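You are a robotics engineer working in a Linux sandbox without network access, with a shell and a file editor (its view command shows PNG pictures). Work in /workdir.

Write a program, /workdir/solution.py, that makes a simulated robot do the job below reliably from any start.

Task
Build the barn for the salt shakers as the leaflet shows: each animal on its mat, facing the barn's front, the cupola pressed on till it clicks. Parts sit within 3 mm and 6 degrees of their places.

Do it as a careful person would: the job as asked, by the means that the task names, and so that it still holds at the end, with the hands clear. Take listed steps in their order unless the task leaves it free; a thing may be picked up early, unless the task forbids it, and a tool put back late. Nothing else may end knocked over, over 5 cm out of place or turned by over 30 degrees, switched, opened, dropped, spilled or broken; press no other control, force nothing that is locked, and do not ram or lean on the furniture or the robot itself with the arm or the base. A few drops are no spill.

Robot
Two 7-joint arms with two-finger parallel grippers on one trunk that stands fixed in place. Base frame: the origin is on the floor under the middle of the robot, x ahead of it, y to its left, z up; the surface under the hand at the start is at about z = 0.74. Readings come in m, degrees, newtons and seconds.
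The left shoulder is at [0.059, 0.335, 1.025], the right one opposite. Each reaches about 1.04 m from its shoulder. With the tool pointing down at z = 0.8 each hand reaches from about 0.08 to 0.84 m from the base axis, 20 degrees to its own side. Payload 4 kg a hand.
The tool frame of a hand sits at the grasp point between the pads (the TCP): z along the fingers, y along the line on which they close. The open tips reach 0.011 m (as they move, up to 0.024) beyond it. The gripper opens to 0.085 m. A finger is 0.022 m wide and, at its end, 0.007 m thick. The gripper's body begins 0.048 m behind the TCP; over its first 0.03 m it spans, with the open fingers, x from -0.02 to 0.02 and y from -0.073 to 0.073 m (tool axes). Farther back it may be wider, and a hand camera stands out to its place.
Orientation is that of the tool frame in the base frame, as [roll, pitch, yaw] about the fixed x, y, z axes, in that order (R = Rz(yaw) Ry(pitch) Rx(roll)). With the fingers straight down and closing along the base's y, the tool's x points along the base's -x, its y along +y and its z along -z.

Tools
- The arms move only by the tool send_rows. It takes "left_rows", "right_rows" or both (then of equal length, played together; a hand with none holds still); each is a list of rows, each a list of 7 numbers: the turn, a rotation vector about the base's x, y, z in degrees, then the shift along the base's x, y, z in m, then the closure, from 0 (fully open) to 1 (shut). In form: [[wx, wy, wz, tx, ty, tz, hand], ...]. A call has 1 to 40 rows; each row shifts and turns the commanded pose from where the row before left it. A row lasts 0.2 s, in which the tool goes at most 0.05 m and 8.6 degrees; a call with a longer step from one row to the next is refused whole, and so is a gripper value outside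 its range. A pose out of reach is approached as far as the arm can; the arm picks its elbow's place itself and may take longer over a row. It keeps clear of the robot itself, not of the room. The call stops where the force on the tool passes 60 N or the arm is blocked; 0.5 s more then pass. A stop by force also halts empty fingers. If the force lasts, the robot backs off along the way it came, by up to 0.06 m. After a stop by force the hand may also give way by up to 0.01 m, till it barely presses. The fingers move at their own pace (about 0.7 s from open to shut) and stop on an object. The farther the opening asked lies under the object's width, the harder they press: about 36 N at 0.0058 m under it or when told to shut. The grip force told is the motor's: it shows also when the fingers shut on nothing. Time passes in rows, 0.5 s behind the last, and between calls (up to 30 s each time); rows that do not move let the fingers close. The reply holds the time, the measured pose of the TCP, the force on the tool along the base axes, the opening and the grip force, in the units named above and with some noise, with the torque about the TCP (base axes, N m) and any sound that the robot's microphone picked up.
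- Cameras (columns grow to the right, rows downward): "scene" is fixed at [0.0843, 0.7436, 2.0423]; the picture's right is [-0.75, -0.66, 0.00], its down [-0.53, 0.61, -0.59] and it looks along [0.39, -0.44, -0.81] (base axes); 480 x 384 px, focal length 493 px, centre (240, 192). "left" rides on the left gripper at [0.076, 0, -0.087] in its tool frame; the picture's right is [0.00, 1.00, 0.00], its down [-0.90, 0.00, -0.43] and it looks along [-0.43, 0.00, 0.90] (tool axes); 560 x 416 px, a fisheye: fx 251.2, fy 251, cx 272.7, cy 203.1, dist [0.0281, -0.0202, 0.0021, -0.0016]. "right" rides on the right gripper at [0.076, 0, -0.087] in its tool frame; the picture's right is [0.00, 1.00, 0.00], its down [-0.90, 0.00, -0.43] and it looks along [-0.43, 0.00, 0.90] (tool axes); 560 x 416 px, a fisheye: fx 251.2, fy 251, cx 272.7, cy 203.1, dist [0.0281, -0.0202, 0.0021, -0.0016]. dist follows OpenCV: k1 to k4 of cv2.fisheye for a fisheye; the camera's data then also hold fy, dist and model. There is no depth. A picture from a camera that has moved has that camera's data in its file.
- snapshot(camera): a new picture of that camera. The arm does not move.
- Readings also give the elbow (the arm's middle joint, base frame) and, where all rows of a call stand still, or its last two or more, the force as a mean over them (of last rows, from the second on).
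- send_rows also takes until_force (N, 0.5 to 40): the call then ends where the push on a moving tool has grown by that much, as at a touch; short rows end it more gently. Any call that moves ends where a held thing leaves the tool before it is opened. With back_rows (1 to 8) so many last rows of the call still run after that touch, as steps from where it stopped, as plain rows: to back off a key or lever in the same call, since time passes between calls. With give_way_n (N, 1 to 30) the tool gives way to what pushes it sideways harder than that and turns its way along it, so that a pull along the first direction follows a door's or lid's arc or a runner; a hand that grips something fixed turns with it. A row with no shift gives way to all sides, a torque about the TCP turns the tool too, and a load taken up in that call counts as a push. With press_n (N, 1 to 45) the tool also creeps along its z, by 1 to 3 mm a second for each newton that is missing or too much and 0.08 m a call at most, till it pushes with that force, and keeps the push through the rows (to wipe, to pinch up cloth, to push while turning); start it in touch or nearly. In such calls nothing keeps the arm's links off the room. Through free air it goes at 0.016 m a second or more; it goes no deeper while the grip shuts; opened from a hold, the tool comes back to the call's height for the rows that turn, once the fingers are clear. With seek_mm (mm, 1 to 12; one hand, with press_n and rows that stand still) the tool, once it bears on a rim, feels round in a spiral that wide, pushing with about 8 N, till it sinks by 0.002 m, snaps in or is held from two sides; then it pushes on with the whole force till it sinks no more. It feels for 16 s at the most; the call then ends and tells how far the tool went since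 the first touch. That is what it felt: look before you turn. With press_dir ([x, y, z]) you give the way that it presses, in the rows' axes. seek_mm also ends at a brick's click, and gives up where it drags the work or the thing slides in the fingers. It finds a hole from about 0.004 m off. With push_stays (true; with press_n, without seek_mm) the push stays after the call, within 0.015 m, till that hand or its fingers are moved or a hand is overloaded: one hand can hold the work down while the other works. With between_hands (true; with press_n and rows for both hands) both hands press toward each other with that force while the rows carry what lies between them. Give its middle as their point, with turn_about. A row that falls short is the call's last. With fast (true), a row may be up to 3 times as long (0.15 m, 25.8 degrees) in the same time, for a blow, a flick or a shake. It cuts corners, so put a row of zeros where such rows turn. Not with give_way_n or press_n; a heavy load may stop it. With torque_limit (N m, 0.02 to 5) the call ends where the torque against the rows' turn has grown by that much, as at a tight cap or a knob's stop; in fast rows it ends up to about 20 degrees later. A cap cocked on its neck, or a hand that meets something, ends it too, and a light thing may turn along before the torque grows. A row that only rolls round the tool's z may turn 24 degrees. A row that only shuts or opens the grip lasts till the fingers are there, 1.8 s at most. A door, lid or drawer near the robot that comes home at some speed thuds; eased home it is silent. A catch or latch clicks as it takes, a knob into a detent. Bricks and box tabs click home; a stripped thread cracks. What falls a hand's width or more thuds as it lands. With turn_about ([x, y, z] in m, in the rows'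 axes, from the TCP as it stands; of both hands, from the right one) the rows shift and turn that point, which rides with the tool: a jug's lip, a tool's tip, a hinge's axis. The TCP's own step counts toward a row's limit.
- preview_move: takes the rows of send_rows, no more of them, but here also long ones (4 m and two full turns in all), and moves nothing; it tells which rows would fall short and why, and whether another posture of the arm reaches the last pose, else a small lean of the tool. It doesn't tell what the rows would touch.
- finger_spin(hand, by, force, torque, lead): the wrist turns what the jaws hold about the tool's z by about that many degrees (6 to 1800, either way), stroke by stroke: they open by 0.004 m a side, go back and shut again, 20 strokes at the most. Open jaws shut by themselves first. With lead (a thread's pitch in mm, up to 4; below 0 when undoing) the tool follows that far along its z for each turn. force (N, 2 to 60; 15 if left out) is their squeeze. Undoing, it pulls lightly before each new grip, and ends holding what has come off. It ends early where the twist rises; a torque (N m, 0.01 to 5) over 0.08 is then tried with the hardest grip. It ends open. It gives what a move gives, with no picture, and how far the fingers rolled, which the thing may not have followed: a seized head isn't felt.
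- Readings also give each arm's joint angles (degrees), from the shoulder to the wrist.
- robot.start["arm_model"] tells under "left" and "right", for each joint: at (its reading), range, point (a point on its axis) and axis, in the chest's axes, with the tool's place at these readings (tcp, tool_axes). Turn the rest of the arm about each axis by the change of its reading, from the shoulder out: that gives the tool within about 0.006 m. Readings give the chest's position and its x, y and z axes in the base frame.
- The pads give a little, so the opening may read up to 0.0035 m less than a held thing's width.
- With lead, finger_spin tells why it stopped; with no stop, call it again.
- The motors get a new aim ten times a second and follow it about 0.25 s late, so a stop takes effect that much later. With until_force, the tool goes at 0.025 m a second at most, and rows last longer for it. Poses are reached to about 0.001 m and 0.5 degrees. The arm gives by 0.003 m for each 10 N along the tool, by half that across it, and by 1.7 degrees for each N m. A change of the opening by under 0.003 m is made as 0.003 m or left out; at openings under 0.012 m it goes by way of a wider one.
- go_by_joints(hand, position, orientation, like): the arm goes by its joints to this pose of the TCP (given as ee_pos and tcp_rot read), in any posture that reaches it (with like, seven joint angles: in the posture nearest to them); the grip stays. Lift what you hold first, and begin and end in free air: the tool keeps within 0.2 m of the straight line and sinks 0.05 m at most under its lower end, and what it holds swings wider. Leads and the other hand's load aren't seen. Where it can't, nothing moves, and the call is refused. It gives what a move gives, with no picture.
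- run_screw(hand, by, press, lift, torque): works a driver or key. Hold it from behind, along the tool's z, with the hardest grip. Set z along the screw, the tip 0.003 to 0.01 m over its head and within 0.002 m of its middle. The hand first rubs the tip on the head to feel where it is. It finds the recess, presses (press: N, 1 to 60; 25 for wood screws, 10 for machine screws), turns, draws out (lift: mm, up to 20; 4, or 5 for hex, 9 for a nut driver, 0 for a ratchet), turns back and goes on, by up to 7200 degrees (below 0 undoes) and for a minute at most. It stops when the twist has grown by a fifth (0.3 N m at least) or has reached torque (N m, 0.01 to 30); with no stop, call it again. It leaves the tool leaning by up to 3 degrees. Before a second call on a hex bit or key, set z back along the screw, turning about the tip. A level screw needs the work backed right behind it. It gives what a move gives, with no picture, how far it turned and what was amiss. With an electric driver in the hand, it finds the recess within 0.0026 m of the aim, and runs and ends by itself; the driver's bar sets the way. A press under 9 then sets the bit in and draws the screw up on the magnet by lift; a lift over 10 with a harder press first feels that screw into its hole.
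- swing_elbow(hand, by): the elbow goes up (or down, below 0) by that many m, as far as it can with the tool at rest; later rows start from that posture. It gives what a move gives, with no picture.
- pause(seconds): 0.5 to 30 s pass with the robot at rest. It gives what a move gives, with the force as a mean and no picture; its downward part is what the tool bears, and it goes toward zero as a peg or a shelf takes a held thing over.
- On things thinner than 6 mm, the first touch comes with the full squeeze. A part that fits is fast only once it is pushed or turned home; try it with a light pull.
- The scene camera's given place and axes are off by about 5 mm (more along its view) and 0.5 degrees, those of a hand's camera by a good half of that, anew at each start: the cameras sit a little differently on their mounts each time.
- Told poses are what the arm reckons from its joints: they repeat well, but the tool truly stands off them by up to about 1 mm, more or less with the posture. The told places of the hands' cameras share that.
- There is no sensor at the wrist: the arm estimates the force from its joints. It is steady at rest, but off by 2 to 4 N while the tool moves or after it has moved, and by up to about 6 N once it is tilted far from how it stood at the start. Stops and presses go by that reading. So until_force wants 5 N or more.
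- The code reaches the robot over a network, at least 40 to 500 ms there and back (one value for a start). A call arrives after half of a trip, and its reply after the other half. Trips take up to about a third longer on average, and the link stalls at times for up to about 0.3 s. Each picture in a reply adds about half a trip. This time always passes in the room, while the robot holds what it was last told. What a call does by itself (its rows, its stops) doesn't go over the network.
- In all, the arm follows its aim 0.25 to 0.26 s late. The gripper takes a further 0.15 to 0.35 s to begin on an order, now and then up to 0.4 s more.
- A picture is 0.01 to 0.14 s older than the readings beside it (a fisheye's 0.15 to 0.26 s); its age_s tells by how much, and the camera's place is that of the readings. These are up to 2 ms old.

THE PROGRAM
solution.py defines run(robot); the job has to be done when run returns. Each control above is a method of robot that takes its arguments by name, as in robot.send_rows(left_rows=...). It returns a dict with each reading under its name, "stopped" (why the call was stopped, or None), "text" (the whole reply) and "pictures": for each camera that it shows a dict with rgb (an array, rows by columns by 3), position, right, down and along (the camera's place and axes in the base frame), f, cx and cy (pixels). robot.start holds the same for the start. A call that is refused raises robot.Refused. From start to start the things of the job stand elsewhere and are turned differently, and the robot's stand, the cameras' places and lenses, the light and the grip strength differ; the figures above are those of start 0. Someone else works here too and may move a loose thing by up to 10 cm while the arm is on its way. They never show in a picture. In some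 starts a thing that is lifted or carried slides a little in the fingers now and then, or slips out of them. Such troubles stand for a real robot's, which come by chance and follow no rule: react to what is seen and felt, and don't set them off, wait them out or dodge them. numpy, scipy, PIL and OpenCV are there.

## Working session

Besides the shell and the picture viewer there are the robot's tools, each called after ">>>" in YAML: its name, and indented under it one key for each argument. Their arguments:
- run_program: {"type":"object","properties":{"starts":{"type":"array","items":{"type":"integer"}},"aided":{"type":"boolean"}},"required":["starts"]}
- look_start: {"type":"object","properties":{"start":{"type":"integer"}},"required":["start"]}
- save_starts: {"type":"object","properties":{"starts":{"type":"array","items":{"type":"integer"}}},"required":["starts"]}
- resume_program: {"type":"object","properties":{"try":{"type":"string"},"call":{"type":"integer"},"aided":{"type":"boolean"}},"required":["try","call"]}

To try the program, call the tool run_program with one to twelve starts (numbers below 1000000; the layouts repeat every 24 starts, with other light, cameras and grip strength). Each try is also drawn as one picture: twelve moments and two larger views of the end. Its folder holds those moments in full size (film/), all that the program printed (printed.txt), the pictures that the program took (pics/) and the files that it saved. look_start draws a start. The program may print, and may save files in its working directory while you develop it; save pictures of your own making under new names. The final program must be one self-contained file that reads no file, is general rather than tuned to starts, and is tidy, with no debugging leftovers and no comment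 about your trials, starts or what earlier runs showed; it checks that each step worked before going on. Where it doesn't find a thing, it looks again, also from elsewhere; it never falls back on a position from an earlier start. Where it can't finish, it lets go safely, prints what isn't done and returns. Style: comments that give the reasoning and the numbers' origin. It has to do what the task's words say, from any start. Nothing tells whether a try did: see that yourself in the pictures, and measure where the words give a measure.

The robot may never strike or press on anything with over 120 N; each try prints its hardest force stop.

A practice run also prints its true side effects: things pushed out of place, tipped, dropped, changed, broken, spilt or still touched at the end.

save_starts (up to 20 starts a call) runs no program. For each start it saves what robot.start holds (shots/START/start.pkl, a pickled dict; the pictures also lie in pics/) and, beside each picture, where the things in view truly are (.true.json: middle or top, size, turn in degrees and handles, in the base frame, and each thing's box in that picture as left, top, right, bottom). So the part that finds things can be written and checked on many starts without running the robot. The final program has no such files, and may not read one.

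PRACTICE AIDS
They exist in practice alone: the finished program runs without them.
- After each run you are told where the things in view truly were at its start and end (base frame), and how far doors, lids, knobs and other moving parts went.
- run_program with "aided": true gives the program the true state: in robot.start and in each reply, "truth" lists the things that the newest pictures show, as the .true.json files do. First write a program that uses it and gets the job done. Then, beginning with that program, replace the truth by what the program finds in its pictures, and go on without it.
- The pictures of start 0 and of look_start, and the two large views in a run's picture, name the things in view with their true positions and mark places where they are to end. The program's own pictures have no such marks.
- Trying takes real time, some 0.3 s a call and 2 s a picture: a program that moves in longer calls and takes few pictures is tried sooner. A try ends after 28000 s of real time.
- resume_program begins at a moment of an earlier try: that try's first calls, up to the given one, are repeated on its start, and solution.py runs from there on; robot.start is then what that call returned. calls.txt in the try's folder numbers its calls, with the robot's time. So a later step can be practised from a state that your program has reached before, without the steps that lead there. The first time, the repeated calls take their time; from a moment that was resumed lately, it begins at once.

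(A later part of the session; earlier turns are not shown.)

```bash
cd /workdir; ls; wc -l src/*.py; diff -rq src src_027
```

```text
build.py
dev
e.py
mont.py
pics
runs
shots
solution.py
src
src_020
src_022
src_023
src_024
src_026
src_027
src_027a
src_r1
src_v1
start0
t.py
t2.py
v
   260 src/a_geometry.py
   221 src/b_shapes.py
   248 src/c_vision.py
   129 src/d_search.py
   293 src/e_arm.py
   311 src/f_grasps.py
   331 src/g_scene.py
   544 src/h_handling.py
   359 src/i_task.py
  2696 total
Files src/h_handling.py and src_027/h_handling.py differ
Files src/i_task.py and src_027/i_task.py differ
```

```bash
cd /workdir; cat build.py; diff -r src_027 src; ls dev
```

```text
"python build.py [dev [stop=NAME] [test=NAME] [resume=RUN:KEY[:k]]]"
import sys,glob,pickle,base64
s=''.join(open(f).read() for f in sorted(glob.glob('/workdir/src/*.py')))
a=dict(x.split('=') for x in sys.argv[2:])
if sys.argv[1:2]==['dev']:
    o=open('/workdir/dev/overlay.py').read()
    if 'stop' in a: o=o.replace('_STOP = None','_STOP = %r'%a['stop'])
    if 'drops' in a: o=o.replace('_DROPS = None','_DROPS = '+a['drops'])
    if 'test' in a: o=o.replace('_TEST = None','_TEST = %r'%open('/workdir/dev/test_%s.py'%a['test']).read())
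    if 'resume' in a:
        run,key,*k=a['resume'].split(':'); c=pickle.load(open(f'/workdir/runs/{run}/dev.pkl','rb'))['ckpt']
        item=[i for i in c.items() if i[0][1]==key][int(k[0]) if k else 0]; print('resume at call',item[0][0])
        o=o.replace('_RESUME = None','_RESUME = %r'%base64.b64encode(pickle.dumps(item)).decode())
    s+=o
open('/workdir/solution.py','w').write(s); compile(s,'solution.py','exec'); print(len(s.splitlines()),'lines')
diff -r src_027/h_handling.py src/h_handling.py
151a152,156
> 
>         def best(starts, levels):
>             """Fits of a half-hidden thing differ by some 0.03 for no reason; the first start, the expected one, wins such ties."""
>             fits = [fit(thing, start, pictures, scene.things(), freedom, pivot, levels) for start in starts]
>             return max(fits, key=lambda found: (possible(found.pose), found.score + 0.04 * (found is fits[0]))).pose
153,155c158
<         rough = [fit(thing, guess, pictures, scene.things(), freedom, pivot, levels=(5, 3, 1.7)) for guess in guesses]
<         # Fits of a half-hidden thing differ by some 0.03 for no reason; the first guess, the expected one, wins such ties.
<         guess = max(rough, key=lambda found: (possible(found.pose), found.score + 0.04 * (found is rough[0]))).pose
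---
>         rough = best(guesses, (5, 3, 1.7))
157,159c160,163
<             self.confirm(scene.foot(support), pictures, placed(thing, guess))
<             scene.align(support, pictures, placed(thing, guess))
<         T = fit(thing, guess, pictures, scene.things(), freedom, pivot, levels=(1.7, 1)).pose
---
>             self.confirm(scene.foot(support), pictures, placed(thing, rough))
>             scene.align(support, pictures, placed(thing, rough))
>         # While the cameras were not aligned, edges behind the thing may have dragged it off by some 3.
>         T = best([guesses[0], rough] if within(guesses[0], rough, 6, 6) else [rough], (3, 1.7, 1))
429a434
>         turns = [pose(yaw=180)] if name == "vane" else [pose(roll=lean) for lean in (-8, 8, -20, 20) if name in RACK_PLACES]
432c437
<             seen, T = self.measure(name, [guess, guess @ pose(yaw=180)] if name == "vane" else [guess], pictures, support, AT_REST)
---
>             seen, T = self.measure(name, [guess, *(guess @ turn for turn in turns)], pictures, support, AT_REST)
diff -r src_027/i_task.py src/i_task.py
38,40c38
< # The animals that each of these parts shuts in.
< SHUT_IN = {"loft": ("cow", "pig", "rabbit"), "roof": ("hen", "owl")}
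< 
---
> COVERS = {"loft": "base", "roof": "loft"}       # each shuts in all else that stands on that board
201,202c199,200
<         """Tabs leave no play, but an animal or the vane is set again unless it is right by more than the
<         measuring errs (1 mm, 2 degrees), or by a little less with each try. After four, a near miss is left and told at the end."""
---
>         """An animal or the vane is set again unless it is right by more than the measuring errs (1 mm, 2 degrees), or by a little
>         less with each try. Tabs let a plate be wrong only by leaning. After four tries, a near miss is left and told at the end."""
204c202
<         limit = 2.5 if tries >= 4 else 0.56 + 0.11 * tries if name in (*ANIMALS, "vane") else 1
---
>         limit = 2.5 if tries >= 4 else 0.56 + 0.11 * tries if name in (*ANIMALS, "vane") else 0.85 if name in RACK_PLACES else 1
252c250,251
<         """See that some animals have not been brushed since they were set; look closer at any that seems to have moved."""
---
>         """See that some parts have not been brushed since they were set; look closer at any that seems to have
>         moved. Views of the animals show the plates well, too. Those come first, since the rest is measured from them."""
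254,255c253,254
<         pictures = self.look_round([(SHAPES[name], poses[name]) for name in names], 2)
<         for name in names:
---
>         pictures = self.look_round([(SHAPES[name], poses[name]) for name in names if name in ANIMALS], 2)
>         for name in sorted(names, key=lambda name: name in ANIMALS):
258c257
<             if within(poses["base"] @ earlier, poses[name], 1.5, 3):
---
>             if within(poses["base"] @ earlier, poses[name], 1.5 if name in ANIMALS else 2.2, 3):
276,277c275,276
<             if name in SHUT_IN:
<                 self.audit(SHUT_IN[name])
---
>             if name in COVERS:
>                 self.audit([part for part in STEPS if STEPS[part].support == COVERS[name] and part != name])
basepath.py
bench.py
bp.sh
brief.py
c15l.npy
c15r.npy
calib.pkl
cam.py
data.py
ed.py
fail.py
fit_animal.py
gp.pkl
grip0.py
jitter.py
lab.py
layouts
leans.py
mock.py
overlay.py
posture.py
pres.py
rand.py
replay.py
s_cow.out
s_cow.txt
s_cupola.out
s_cupola.txt
s_hen.out
s_hen.txt
s_loft.out
s_loft.txt
s_owl.out
s_owl.txt
s_pig.out
s_pig.txt
s_rabbit.out
s_rabbit.txt
s_rack.txt
s_roof.out
s_roof.txt
s_vane.out
s_vane.txt
seeds.py
slides.py
stocks.py
survey_test.py
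test_draw.py
test_vane.py
trace.py
x1.py
x2.py
x3.py
x4.py
x5.py
xlib.py
```

```bash
cd /workdir; cat src/i_task.py
```

```text
# ----------------------------------------------------------------------------
# The job.
# ----------------------------------------------------------------------------

Step = collections.namedtuple("Step", "support places")


def step(support, x, y, z, yaws=(0,)):
    return Step(support, [pose(x, y, z, yaw) for yaw in yaws])


LOFT_Z = WALL_HIGH + LOFT_THICK
EITHER_WAY, CROSSWISE, ANY_WAY = (0, 180), (90, -90), range(0, 360, 20)
# The leaflet's steps in their order: what a part stands on, its place in the base's
# frame (x to the right seen from the front, y to the back) and the yaws that fit.
STEPS = {"back wall": step("base", 0, BACK_Y, 0),
         "right end wall": step("base", SIDE, MAT_Y, 0, CROSSWISE),
         "left end wall": step("base", -SIDE, MAT_Y, 0, CROSSWISE),
         "cow": step("base", -STALL, MAT_Y, 0),
         "pig": step("base", 0, MAT_Y, 0),
         "rabbit": step("base", STALL, MAT_Y, 0),
         "right divider": step("base", STALL / 2, MAT_Y, 0, CROSSWISE),
         "left divider": step("base", -STALL / 2, MAT_Y, 0, CROSSWISE),
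         "right gate": step("base", STALL, GATE_Y, 0),
         "middle gate": step("base", 0, GATE_Y, 0),
         "left gate": step("base", -STALL, GATE_Y, 0),
         "loft": step("base", 0, MAT_Y, LOFT_Z, EITHER_WAY),
         "gable": step("loft", 0, MAT_Y + LOFT_SLOT_Y, LOFT_Z),
         "hen": step("loft", -LOFT_MAT, MAT_Y, LOFT_Z),
         "owl": step("loft", LOFT_MAT, MAT_Y, LOFT_Z),
         "rail": step("loft", 0, MAT_Y - LOFT_SLOT_Y, LOFT_Z),
         "roof": step("loft", 0, MAT_Y, LOFT_Z, EITHER_WAY),
         "cupola": step("roof", 0, MAT_Y, LOFT_Z + PLINTH, ANY_WAY),
         "vane": step("cupola", 0, MAT_Y, LOFT_Z + PLINTH + CUPOLA_HIGH)}

COVERS = {"loft": "base", "roof": "loft"}       # each shuts in all else that stands on that board
TOLERANCE = (3, 6)          # from the task
BARN = Shape(box(296, 132, (-20, 130), RED))        # the room that the barn will take near the table
EASY = 2.8                  # the cost of a carry up to which no better way is looked for
CLEARING = {"loft": 2, **dict.fromkeys(SMALL, 0.6)}     # what may be moved off the building site, and at what cost


def after(name):
    return list(STEPS)[list(STEPS).index(name) + 1:]


def in_the_way(name, T, site):
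    return not Room([(BARN, site)]).clears([(SHAPES[name], T)], ELBOW_ROOM)


def handy(hands, scene, name, T, site):
    """Whether a thing at T is out of the way, and can be fetched with ease when the barn has grown up to its turn."""
    if in_the_way(name, T, site):
        return False
    before = [part for part in STEPS if part not in (name, *after(name))]
    built = [(BASE, site), *((SHAPES[part], site @ STEPS[part].places[0]) for part in before)]
    room, goals = Room([TABLE, *built, *scene.things([name, "base", *before])]), [site @ place for place in STEPS[name].places]
    if name == "vane":      # it only has to be picked up, by a hand whose fellow can take it from there
        hands = [giver for giver, taker in (hands, hands[::-1]) if Carry([taker], name, goals[0], goals, room).direct()]
        goals = [T]
    plan = Carry(hands, name, T, goals, room).direct()
    return plan is not None and plan.cost < EASY


def parkings(hands, scene, name, site):
    """For one free spot after another, the poses in which a loose thing would be handy there."""
    shape, room = SHAPES[name], Room([(BARN, site), *scene.things([name])])
    corridor = np.linspace(scene.poses["base"][:2, 3], site[:2, 3], 5)

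    def drawback(spot):
        """The base has to turn on its way to the site, and its corners are 162 from its middle."""
        crowded, *at = spot
        return crowded + norm(scene.poses[name][:2, 3] - at) / 400 + max(200 - min(map(norm, corridor - at)), 0) / 60

    def free(x, y):
        places = (pose(x, y, yaw=heading(site) + turn) @ rest for turn in (0, 90, 180, 270) for rest in RESTS[name])
        return [T for T in places if scene.inset(shape, T) > -15 and room.clears([(shape, T)], ELBOW_ROOM)]
    spots = sorted(scene.spots(22, [name], [(BARN, site)]), key=drawback)
    for places in itertools.islice(filter(None, (free(x, y) for _, x, y in spots)), 30):
        yield from filter(None, [[T for T in places if handy(hands, scene, name, T, site)]])


def sites(scene):
    """Places to build at, best first: facing the robot, where both hands reach all of
    the barn, with little to clear away, and with some table in front for what may be dropped."""
    here, fixed = scene.poses["base"], Room(scene.things(("base", *CLEARING)))
    loose = [(Room([(SHAPES[name], scene.poses[name])]), price) for name, price in CLEARING.items() if name in scene.poses]
    rated = []
    for site in [here, *(pose(x, y, here[2, 3], yaw) for x in range(450, 691, 20) for y in range(-175, 176, 15)
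                         for yaw in range(-120, -59, 10))]:
        x, y, turn = site[0, 3], site[1, 3], wrap(heading(site) + 90)
        cost = ((x - 560) / 55) ** 2 + (y / 70) ** 2 + (turn / 25) ** 2 + (site is not here)
        gap = fixed.gap([(BARN, site)], 40) if cost < (7 if site is here else 14) else 0
        if gap > 12:
            cost += sum(price for thing, price in loose if not thing.clears([(BARN, site)], ELBOW_ROOM))
            rated.append((cost + ((40 - gap) / 15) ** 2 + (max(70 - scene.inset(BASE, site), 0) / 30) ** 2, len(rated), site))
    kept = []
    for _, _, site in sorted(rated):
        if not any(within(site, other, 40, 25) for other in kept):
            kept.append(site)
    return kept


def plan_site(hands, scene):
    """Where to build, and which loose things are to wait where."""
    for site in sites(scene)[:8]:
        future, moves = scene.copy(), []
        for name in CLEARING:
            if name not in future.poses or future.fallen(name) or handy(hands, future, name, future.poses[name], site):
                continue
            for places in parkings(hands, future, name, site):
                plan = Carry(hands, name, future.poses[name], places, future.room([name])).direct()
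                if plan and plan.cost < EASY:
                    future.add(name, places[plan.goal])
                    moves.append((name, places[plan.goal]))
                    break
            if in_the_way(name, future.poses[name], site):
                break
        else:
            return site, moves
    raise Setback("there is no room to build the barn within reach")


class Builder(Handler):
    """Each step is passed over once it is done, so that after a setback the job is simply begun again."""

    def __init__(self, robot):
        super().__init__(robot)
        self.job, self.done = None, set()
        self.stowings, self.shovings = collections.Counter(), collections.Counter()

    def survey(self):
        for hand in self.hands:
            hand.rise()
        for hand in self.hands:
            hand.unfold()
        pictures = self.overview()
        for name in RESTS:
            centre, reach = TABLE_MIDDLE, 800
            if name == "leaflet" and "rack" in self.scene.poses:
                # It is only in the way where it stands close behind the rack; farther off, the table's edges mimic it.
                centre, reach = apply(self.scene.poses["rack"], (0, 330, 0))[:2], 300
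            if name not in self.scene.poses:
                seen, T = self.scene.search(name, pictures, centre, reach)
                if seen >= THERE:
                    self.scene.enter(name, T)
        # A small thing may be hidden behind another for now, but these are too large for that.
        for name in ("rack", "base", "loft", "roof"):
            if name not in self.scene.poses:
                raise Setback(f"the {name} is nowhere to be seen")

    def draw_in(self):
        """Draw the base nearer, lengthwise. The 18.8 between an end slot and its end are too little
        to lift it by, but they lie 55 farther out than any other hold."""
        scene = self.scene
        T, room, beside = scene.poses["base"], scene.room(["base"]), Room(scene.things(["base"]))
        options = [(grasp.cost + effort(hand.arm, T @ grasp.tool) - far / 100, hand, grasp, end * far * T[:3, 0])
                   for end in (1, -1) for grasp in self.rated("base", pinches(pose(end * 138.6), 18.8, 6.3, range(-36, 37, 12)))
                   for hand in self.hands for far in (30, 60, 90)]
        for _, hand, grasp, shift in sorted((option for option in options if option[0] < math.inf), key=lambda option: option[0]):
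            way = [shifted(T, shift * share) for share in (0, 0.5, 1)]
            if all(beside.clears([(BASE, U)], 5) and tightness(access("base", U, grasp, room)) < math.inf for U in way):
                self.grip("base", lambda: scene.poses["base"], hand, grasp, self.approach("base", hand, grasp))
                scene.remove("base")
                hand.feel(between(hand.aim, shifted(hand.aim, shift), 4, 2), force=20)
                self.release(hand, None)
                return self.inspect("base", self.both_views(hand, [(BASE, scene.poses["base"])]))

    def lay_base(self):
        """Clear a site and bring the base there, with a halt on the way if one hand cannot do it in one go."""
        scene = self.scene
        if not any(Carry(self.hands, "base", scene.poses["base"], [], scene.room(["base"])).takings()):
            self.draw_in()
        site, moves = plan_site(self.hands, scene)
        if site is scene.poses["base"]:
            site = None
        for name, place in moves:
            self.carry(name, lambda: [place])
        if site is None:
            return
        room = scene.room(["base"])
        if Carry(self.hands, "base", scene.poses["base"], [site], room).direct() is None:
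            halts = [pose(x, y, site[2, 3], yaw) for x in (560, 600, 640, 700) for y in (-40, 0, 40) for yaw in range(0, 360, 20)]
            halts = [T for T in halts if room.clears([(BASE, raised(T, 20))], 15)]
            self.carry("base", lambda: halts)
        self.carry("base", lambda: [site])

    def nearest_place(self, name):
        """The place of a part that is nearest to where it is, and how far off it is, as a share of the tolerance."""
        base, T, middle = self.scene.poses["base"], self.scene.poses[name], pose(*SHAPES[name].middle)
        places = [base @ place for place in STEPS[name].places]
        if name == "cupola":
            places = [places[0] @ pose(yaw=heading(inv(places[0]) @ T))]
        return min(((place, max(np.divide(apart(place @ middle, T @ middle), TOLERANCE))) for place in places), key=lambda p: p[1])

    def in_place(self, name):
        """An animal or the vane is set again unless it is right by more than the measuring errs (1 mm, 2 degrees), or by a little
        less with each try. Tabs let a plate be wrong only by leaning. After four tries, a near miss is left and told at the end."""
        tries = self.deliveries[name, STEPS[name].support]
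        limit = 2.5 if tries >= 4 else 0.56 + 0.11 * tries if name in (*ANIMALS, "vane") else 0.85 if name in RACK_PLACES else 1
        return name in self.scene.poses and self.nearest_place(name)[1] <= limit

    def stow(self, name):
        """Bring a part to where it can wait and be fetched well: to its slots in the rack, or onto free table. Tell whether that could be done."""
        scene = self.scene
        if name in RACK_PLACES:
            support, options = "rack", [lambda: [scene.rack_place(name)]]
        else:
            support, options = None, (places.copy for places in itertools.islice(parkings(self.hands, scene, name, scene.poses["base"]), 0, 12, 4))
        for goals in options if self.stowings[name] < 3 else ():
            plan = self.plan(name, goals())
            if plan:
                self.stowings[name] += 1
                self.carry(name, goals, support, plan)
                return True
        return False

    def height(self, name):
        return apply(self.scene.poses[name], SHAPES[name].middle)[2]

    def strays(self, names):
        """Of these parts, the topmost first, those that are knocked out of their slots or have got in the barn's way."""
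        poses = self.scene.poses
        return sorted((name for name in names if name in poses and not self.scene.supports[name] and (
            name in RACK_PLACES or name in SMALL and in_the_way(name, poses[name], poses["base"]))), key=self.height, reverse=True)

    def hindrances(self, name):
        """What to stow if a part has no way to its place: strays, the part itself,
        small things close beside it, and then later plates that already stand there."""
        scene, site = self.scene, self.scene.poses["base"]
        yield from self.strays(after(name))
        if scene.fallen(name) and name in (*SMALL, *RACK_PLACES) or name in SMALL and not handy(self.hands, scene, name, scene.poses[name], site):
            yield name
        itself = Room([(SHAPES[name], scene.poses[name])])
        yield from (other for other in after(name) if other in SMALL and other in scene.poses and not scene.supports[other]
                    and not itself.clears([(SHAPES[other], scene.poses[other])], ELBOW_ROOM))
        yield from (part for part in reversed(after(name)) if part in RACK_PLACES and scene.supports[part] == STEPS[part].support
                    and any(within(scene.poses[part], T, 70, 181) for T in (scene.poses[name], site @ STEPS[name].places[0])))

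    def make_way(self, name):
        """Do one thing that may give a part a way to its place; tell whether there was any."""
        if any(map(self.stow, self.hindrances(name))):
            return True
        self.shovings[name] += 1
        return not self.scene.supports[name] and self.shovings[name] <= 5 and self.shove(name)

    def audit(self, names):
        """See that some parts have not been brushed since they were set; look closer at any that seems to have
        moved. Views of the animals show the plates well, too. Those come first, since the rest is measured from them."""
        poses = self.scene.poses
        pictures = self.look_round([(SHAPES[name], poses[name]) for name in names if name in ANIMALS], 2)
        for name in sorted(names, key=lambda name: name in ANIMALS):
            earlier = inv(poses["base"]) @ poses[name]
            self.inspect(name, pictures)
            if within(poses["base"] @ earlier, poses[name], 1.5 if name in ANIMALS else 2.2, 3):
                poses[name] = poses["base"] @ earlier
            else:
                self.inspect(name, self.look_round([(SHAPES[name], poses[name])], 2))
            if not self.in_place(name):
                raise Setback(f"the {name} has been pushed out of its place")

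    def fit_in(self, name):
        scene, (support, places) = self.scene, STEPS[name]

        def goals():
            return [scene.poses["base"] @ place for place in places]
        if name not in scene.poses:
            self.find(name)
        if not self.in_place(name):
            for stray in self.strays(after(name)):
                if not scene.fallen(name) or self.height(stray) > self.height(name):
                    self.stow(stray)
            if name in COVERS:
                self.audit([part for part in STEPS if STEPS[part].support == COVERS[name] and part != name])
            while not (plan := self.plan(name, goals())) and self.make_way(name):
                pass
            # At the last, a way will do on which the fingers may just graze a neighbour.
            self.carry(name, goals, support, plan or self.plan(name, goals(), least=0))
        if not self.in_place(name):
            raise Setback(f"the {name} is not quite in its place")
        place, error = self.nearest_place(name)
        scene.supports[name] = support
        if error <= 1 and name not in (*ANIMALS, "vane"):
            scene.poses[name] = place       # its slots hold it more exactly than it can be measured

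    def click_on(self):
        """Press the cupola over its peg's catch. That takes some 20 N, at which it
        would slide in a grip, so the shut fingertips push on its top."""
        def tool(yaw, lean):
            # Leaning, the tips push with the outer edge of one finger, which is 6.6 thick.
            top = pose(*apply(self.scene.poses["cupola"], (0, 0, CUPOLA_HIGH)), yaw, roll=lean)
            return top @ pose(y=6.6 * np.sign(lean), z=tip_reach(0)) @ DOWN

        def cost(hand, stance):
            return effort(hand.arm, tool(*stance)) + abs(stance[1]) / 25 + apart(hand.aim, tool(*stance))[1] / 500
        stances = itertools.product(range(0, 360, 30), range(-24, 25, 6))
        hand, stance = min(itertools.product(self.hands, stances), key=lambda option: cost(*option))
        self.rest(self.other(hand))
        self.travel(hand, raised(tool(*stance), 25), 0)
        self.confirm("cupola", [self.picture(hand)])
        clicks = self.link.clicks
        hand.move(raised(tool(*stance), 10), 5)
        hand.feel(between(hand.aim, raised(tool(*stance), -3), 2, 2))
        for force in (30, 38, 45):
            hand.press(force)
            if self.link.clicks > clicks:
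                break
        else:
            print("The cupola was pressed on with 45 N, but no click was heard.")
        # The push leaves the commanded pose up to 30 under the tool.
        hand.send(between(hand.aim, raised(hand.aim, 50), 5, 2))
        hand.aim = hand.pose

    def once(self, job, work):
        self.job = job
        if job not in self.done:
            work()
            self.done.add(job)

    def assemble(self):
        self.once("search for the parts", self.survey)
        self.once("base", self.lay_base)
        for name in STEPS:
            self.job = name
            self.fit_in(name)
            if name == "cupola":
                self.once("cupola's click", self.click_on)

    def build(self):
        setback, setbacks = None, collections.Counter()
        while setbacks[self.job] < 14:
            try:
                if setback:
                    self.recover(setback)
                self.assemble()
                break
            except Setback as new:
                print(f"Setback with the {self.job}: {new}.")
                setback = new
                setbacks[self.job] += 1
            except Lost as loss:
                print(f"Giving up: {loss}.")
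                break
        for hand in self.hands:
            with contextlib.suppress(Setback):
                if hand.load:
                    self.set_down(hand)
        for hand in self.hands:
            with contextlib.suppress(Setback):
                self.withdraw(hand)
        left = [name for name in STEPS if "base" not in self.scene.poses or name not in self.scene.poses
                or self.nearest_place(name)[1] > 1] + ["cupola's click"] * ("cupola's click" not in self.done)
        print("Not done: the " + ", the ".join(left) + "." if left else "The barn is built.")


def run(robot):
    Builder(robot).build()
```

```bash
cd /workdir; sed -n 1,290p src/h_handling.py
```

```text
# ----------------------------------------------------------------------------
# Looking: the hands as movers of their cameras.
# ----------------------------------------------------------------------------

ARM_GAP = 45                    # between the two arms


class Looker:
    def __init__(self, robot):
        self.link = Link(robot)
        self.hands = [Hand(self.link, side) for side in ("left", "right")]
        self.scene = Scene()
        self.hunts = collections.Counter()      # how often the whole table has been searched for a thing

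    def other(self, hand):
        return self.hands[hand is self.hands[0]]

    def loads(self):
        return [(SHAPES[hand.load], hand.pose @ hand.held) for hand in self.hands if hand.load]

    def travel(self, hand, goal, opening=None):
        """Take a hand to a pose by the lowest clear way. A load comes down by feel, and stays short if it meets something."""
        if hand.flipped and goal is not hand.arm.home:
            self.rest(hand)
        other = self.other(hand)
        body = hand.body if opening is None else functools.partial(hand.body, width=opening)
        room = Room([TABLE, *self.scene.things(), *other.body(other.aim)])
        routes = (hand.arm.route(hand.aim, goal, body, room, gap, hand.read("joint angles")[6])
                  for gap in (LOADED_GAP, CRUISE_GAP, NARROW_GAP)[not hand.load:])
        # Any slide drops the base, and falling from high up it would fling whatever is under it off the table.
        up, across, down = hand.load == "base" and hand.detour(goal, room) or next(filter(None, routes), (None,) * 3)
        if up is None:
            raise Setback(f"there is no clear way for the {hand.side} hand")
        if opening is not None:
            hand.opening = opening
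        # Two still rows at each corner, which the arm would otherwise cut.
        path = up + up[-1:] * 2 + across
        if hand.load and down:
            hand.follow(path or [hand.aim])
            if hand.feel(between(hand.aim, goal, 5, 2)):
                hand.move(raised(hand.aim, 10), 5)
        else:
            hand.follow([*path, *path[-1:] * 2 * bool(down), *down[:-1], goal])

    def rest(self, hand):
        """An idle hand waits at its home, so that the arms never cross."""
        if hand.load:
            return
        home, other = hand.arm.home, self.other(hand)
        if apart(hand.aim, home)[0] > 5:
            self.travel(hand, home, OPEN)
        # Choosing the elbow's place from move to move, the robot can wind the arm up until its first joint is at its stop.
        first, second = hand.read("joint angles")[:2]
        wound = hand.flipped or second < 0 or abs(first - hand.arm.joints(home)[0]) > 50
        if wound and Room(other.body(other.aim)).clears(hand.body(home), 150):
            with contextlib.suppress(Setback):
                hand.unfold()

    def picture(self, hand, shot=None):
        picture, other = hand.picture(shot), self.other(hand)
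        picture.riders += bare_hand(other.pose, other.width)
        return picture

    def look(self, hand, targets, unlike=(), keep_off=()):
        """A picture of some things from a good place, or None where the hand has none. The
        hand stays on its own side of the other one, which may move through `keep_off`."""
        other, arm, body = self.other(hand), hand.arm, functools.partial(hand.body, width=OPEN)
        limbs = [*other.body(other.aim), *keep_off]
        hiders = [thing for thing in self.scene.things() + bare_hand(other.aim, other.width)
                  if not any(thing[1] is T for _, T in targets)]
        room, apart_from = Room([TABLE, *self.scene.things(), *targets, *limbs]), Room(limbs)

        def allowed(tool):
            aside = arm.sign * (arm.wrist(tool) + arm.shoulder - other.arm.wrist(other.aim) - other.arm.shoulder)[1]
            return aside > 130 and room.clears(body(tool), 28) and apart_from.clears(body(tool), ARM_GAP)
        for tool in viewpoints(hand, targets, hiders, unlike, allowed):
            if tool is hand.aim and hand.opening == OPEN:
                return self.picture(hand)
            if arm.route(tool, arm.home, body, room, CRUISE_GAP):
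                with contextlib.suppress(Setback):
                    self.travel(hand, tool, OPEN)
                    return self.picture(hand)
        return None

    def both_views(self, hand, targets, keep_off=()):
        """Pictures of some things from this hand where it is, and from the other one."""
        second = self.look(self.other(hand), targets, [(hand.pose @ hand.mount)[:3, 3]], keep_off)
        return [self.picture(hand)] + ([second] if second else [])

    def look_round(self, targets, count, pictures=()):
        """These pictures and more of some things, from new sides, by whichever hands are free: first the nearer one."""
        pictures, side = list(pictures), np.mean(bounds(targets), axis=0)[1]
        count += len(pictures)
        near, far = sorted(self.hands, key=lambda hand: -hand.arm.sign * side)
        for hand in (near, near, far, near, far):
            if not hand.load and len(pictures) < count:
                self.rest(self.other(hand))
                pictures += filter(None, [self.look(hand, targets, [picture.camera[:3, 3] for picture in pictures])])
        return pictures

    def overview(self):
        """Pictures of the whole table. The first ones also tell how the cameras sit."""
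        pictures = []
        for hand in self.hands:
            self.rest(self.other(hand))
            shots = []
            for x, y, z, yaw, lean in SURVEY[hand.side]:
                tool = pose(x, y * hand.arm.sign, z, pitch=-lean) @ pose(yaw=yaw) @ DOWN
                if self.scene.room().clears(hand.body(tool, OPEN), CRUISE_GAP):
                    self.travel(hand, tool, OPEN)
                    shots.append(hand.snapshot())
            if hand.mount is MOUNT:
                hand.calibrate(shots)
            pictures += [hand.picture(shot) for shot in shots]
        return pictures

    def find(self, name):
        """Look for a thing round where it was, then from yet other sides, and failing that, all over the table."""
        scene, pictures = self.scene, []
        if name in scene.poses:
            x, y, _ = apply(scene.poses[name], SHAPES[name].middle)
            # It may have been moved by 100 or toppled by its own length, or else it has rolled.
            for count, reach, floor in ((3, 140, scene.floors((x, y), 10, [name])[0].height), (2, 230, 0)):
                spot, taken = Shape(box(1.35 * reach, 1.35 * reach, (0, 50), RED)), len(pictures)
                pictures = self.look_round([(spot, pose(x, y, TABLE_Z + floor))], count, pictures)
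                pictures += [self.picture(hand) for hand in self.hands if hand.load and not taken]
                for picture in pictures[taken:]:
                    picture.riders += self.loads()
                if scene.take_stock(name, pictures, reach):
                    return
        if not self.loads():
            self.hunts[name] += 1
            if self.hunts[name] > 2:
                raise Lost(f"the {name} is not to be found")
            if scene.locate(name, self.overview(), TABLE_MIDDLE, 800):
                return
        raise Missing(name, "is nowhere to be seen")

    def confirm(self, name, pictures, loads=()):
        """Make sure from close pictures that a thing is where it is thought to be, and correct that place."""
        foot = self.scene.foot(name)
        if not self.scene.refit(foot, pictures, loads):
            raise Missing(foot, "is not where it was")
        if name != foot and not self.scene.shows(name, pictures):
            raise Missing(name, "is not where it was")

    def measure(self, name, guesses, pictures, support, freedom, pivot=None, possible=lambda T: True):
        """The presence and pose of a thing that is not in the scene, as measured from a support."""
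        thing, scene = [(SHAPES[name], np.eye(4))], self.scene

        def best(starts, levels):
            """Fits of a half-hidden thing differ by some 0.03 for no reason; the first start, the expected one, wins such ties."""
            fits = [fit(thing, start, pictures, scene.things(), freedom, pivot, levels) for start in starts]
            return max(fits, key=lambda found: (possible(found.pose), found.score + 0.04 * (found is fits[0]))).pose
        # The thing comes first: it hides part of its support, and its edges must not be taken for the support's.
        rough = best(guesses, (5, 3, 1.7))
        if support:
            self.confirm(scene.foot(support), pictures, placed(thing, rough))
            scene.align(support, pictures, placed(thing, rough))
        # While the cameras were not aligned, edges behind the thing may have dragged it off by some 3.
        T = best([guesses[0], rough] if within(guesses[0], rough, 6, 6) else [rough], (3, 1.7, 1))
        return presence(placed(thing, T), pictures, scene.things()), T


# ----------------------------------------------------------------------------
# Handling: pick and place, with the other hand's camera as a second eye.
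# ----------------------------------------------------------------------------

IN_HAND = (4, 2, 4, 4, 7, 4)    # how far a thing may sit from where it was aimed at, in the tool's axes
IN_FLAT_GRIP = (4, 1, 4, 0, 7, 0)       # flat faces can only slide along the pads
IN_PINCH = (1.5, 1, 1.5, 3, 8, 3)
AT_REST = (3, 3, 2, 3, 3, 6)    # and from where it was let go
SEATED = 2.5                    # a part that stops higher than this over its place stands on something
RETRIES = 3                     # of a delivery, before the load is put back
SKIM = 2                        # fingertips that push a thing go this high over what it lies on

# A carry under way: `goal` tells the thing's place, which moves with what is seen of its support.
# `origin` is the same pair for where it came from, if it stood there as it should.
Errand = collections.namedtuple("Errand", "name plan goal support origin")


def pushes(scene, name):
    """Pushes that would leave a thing better placed, best first, as (a point in it for the fingertips, shift)."""
    shape, T = SHAPES[name], scene.poses[name]
    for socket in scene.sockets(name) if name in RACK_PLACES else ():
        if within(T, socket, 6, 40) and not within(T, socket, 6, 8):
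            # A plate that leans in its slots is pushed near its top, to a little beyond upright.
            top, upright = (apply(U, (0, 0, shape.high[2] - 12)) for U in (T, socket))
            yield top, (upright - top) * (1.1, 1.1, 0)
            return
    low, high = bounds([(shape, T)])
    floor, middle = max(low[2], TABLE_Z), (low + high) / 2
    beside = Room([thing for thing in scene.things([name]) if bounds([thing])[1][2] > floor + 3])
    touching = min(1, beside.gap([(shape, T)], 2) - 1)      # it may lie on one of them

    def drawback(shift):
        """For being near other things, outside the hands' easy reach, or near the table's edge."""
        at = (middle + shift)[:2]
        easy, safe = np.clip(at, (400, -400), (620, 400)), np.clip(at, scene.extent[0][:2] + 15, scene.extent[1][:2] - 15)
        return (60 - beside.gap([(shape, shifted(T, shift))], 60)) / 20 + norm(at - easy) / 50 + norm(at - safe) / 10 + norm(shift) / 200
    shifts = [far * pose(yaw=bearing)[:3, 0] for bearing in range(0, 360, 15) for far in (40, 80, 120)]
    rated, now = [(drawback(shift), shift) for shift in shifts], drawback(np.zeros(3))
    for cost, shift in sorted(rated, key=lambda option: option[0]):
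        if cost < now - 0.3 and beside.clears([(shape, shifted(T, shift * share)) for share in (0.25, 0.5, 0.75)], touching):
            yield np.r_[middle[:2], floor + SKIM], shift


def sweeps(hands, scene, name):
    """Ways for the shut fingertips to make such a push, best first, as (hand, tool's first pose, shift)."""
    itself = Room([(SHAPES[name], scene.poses[name])])
    for point, shift in pushes(scene, name):
        beside = Room([thing for thing in scene.things([name]) if bounds([thing])[1][2] > point[2] + 1])
        behind = pose(*point, math.degrees(math.atan2(-shift[1], -shift[0])))
        stances = [(hand, behind @ pose(0, aside, yaw=turn, pitch=pitch, roll=roll) @ pose(z=tip_reach(0) + 0.15 * abs(pitch + roll)) @ DOWN, aside)
                   for hand in hands for aside in (0, -8, 8, -16, 16) for turn in (0, 90, 180, 270)
                   for pitch, roll in ((0, 0), (-30, 0), (30, 0), (0, -30), (0, 30))]
        stances = [(effort(hand.arm, tool) + abs(aside) / 20, hand, tool) for hand, tool, aside in stances]
        for _, hand, tool in sorted((option for option in stances if option[0] < math.inf), key=lambda option: option[0])[:40]:
            # The fingers come down just behind the thing, in a line that meets it.
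            lined = (shifted(tool, -back * unit(shift)) for back in itertools.count(0, 2))
            start = next(U for U in lined if itself.clears([(gripper(0), raised(U, up)) for up in (0, 10, 25, 50)], 2.5))
            way = [raised(start, up) for up in (10, 25, 50)] + [shifted(start, shift * share) for share in np.linspace(0, 1, 6)]
            if (not within(start, tool, 1, 1) and all(hand.arm.ease(U) > 0 and beside.clears(hand.body(U, 0), 2) for U in way)
                    and beside.clears(hand.body(raised(way[-1], 70), OPEN), 10)):
                yield hand, start, shift


class Handler(Looker):
    def __init__(self, robot):
        super().__init__(robot)
        self.errand, self.hitches = None, 0             # the carry under way, and the setbacks that it has had
        self.deliveries = collections.Counter()
        self.tried = collections.defaultdict(list)      # grasps with which a thing did not get to its place

    def rated(self, name, grasps):
        """These grasps, each made dearer for every time that it or one like it has failed."""
        return [grasp._replace(cost=grasp.cost + 0.5 * sum(within(grasp.tool, tool, 8, 25) for tool in self.tried[name]))
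                for grasp in grasps]

    def plan(self, name, goals, least=LEAST_GAP):
        """How to carry a thing to one of some goals: with one hand if possible."""
        scene, shape = self.scene, SHAPES[name]
        grasps = self.rated(name, GRASPS[shape] + (spare_grasps(shape) if scene.fallen(name) else []))
        carry = Carry(self.hands, name, scene.poses[name], goals, scene.room([name]), grasps, least=least)
        return carry.direct() or carry.relayed(list(scene.spots(60, [name])))

    def approach(self, name, hand, grasp):
        """Bring the open hand before a thing and look at it; tell how to go in."""
        scene = self.scene
        self.tried[name].append(grasp.tool)
        way = access(name, scene.poses[name], grasp, scene.room([name]))
        self.rest(self.other(hand))
        self.travel(hand, scene.poses[name] @ grasp.ready() @ pose(z=-way.retreat), way.opening)
        pictures = [self.picture(hand)]
        self.confirm(name, pictures)
        # The open hand spans 73 to either side, so small things close by have to be known well, too.
        for other, T in scene.poses.items():
            if other != name and other in SMALL and not scene.supports[other] and within(T, scene.poses[name], 100, 181):
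                scene.refit(other, pictures, levels=(3, 1.7))
        way = access(name, scene.poses[name], grasp, scene.room([name]))
        if way is None:
            raise Setback(f"there is less room for the fingers at the {name} than there seemed to be")
        return way

    def grip(self, name, where, hand, grasp, way):
        """Go in and close on a thing; back out again if that does not look or feel as it should."""
        outside, thing = hand.aim, where()
        ready = thing @ grasp.ready()
        hand.opening = way.opening
        hand.move(ready @ pose(z=-way.retreat), 8)
        try:
            if hand.feel(between(hand.aim, ready, 5, 2)):
                raise Missing(name, "has something in the fingers' way")
            # Someone may have moved it since the last look. The fingers tell that of a thing
            # that stands alone, but in a rack they might close on its neighbour.
            if name in self.scene.poses and (grasp.felt or self.scene.supports[name]):
                self.confirm(self.scene.foot(name), [self.picture(hand)])
            if grasp.felt:
                thing = where()
                hand.move(thing @ grasp.ready(), 2)
                hand.feel(between(hand.aim, thing @ grasp.ready(-5), 2, 2))
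                up = thing[:3, :3] @ grasp.up
                if (hand.pose - thing @ grasp.tool)[:3, 3] @ up > 3.5:
                    raise Setback(f"the fingers did not get down beside the {name}")
                # The fingers grow longer as they close.
                hand.send([shifted(hand.aim, up * (0.4 + tip_rise(grasp.width) - tip_rise(way.opening)))])
            hand.open_to(0)
            if grasp.settled:
```

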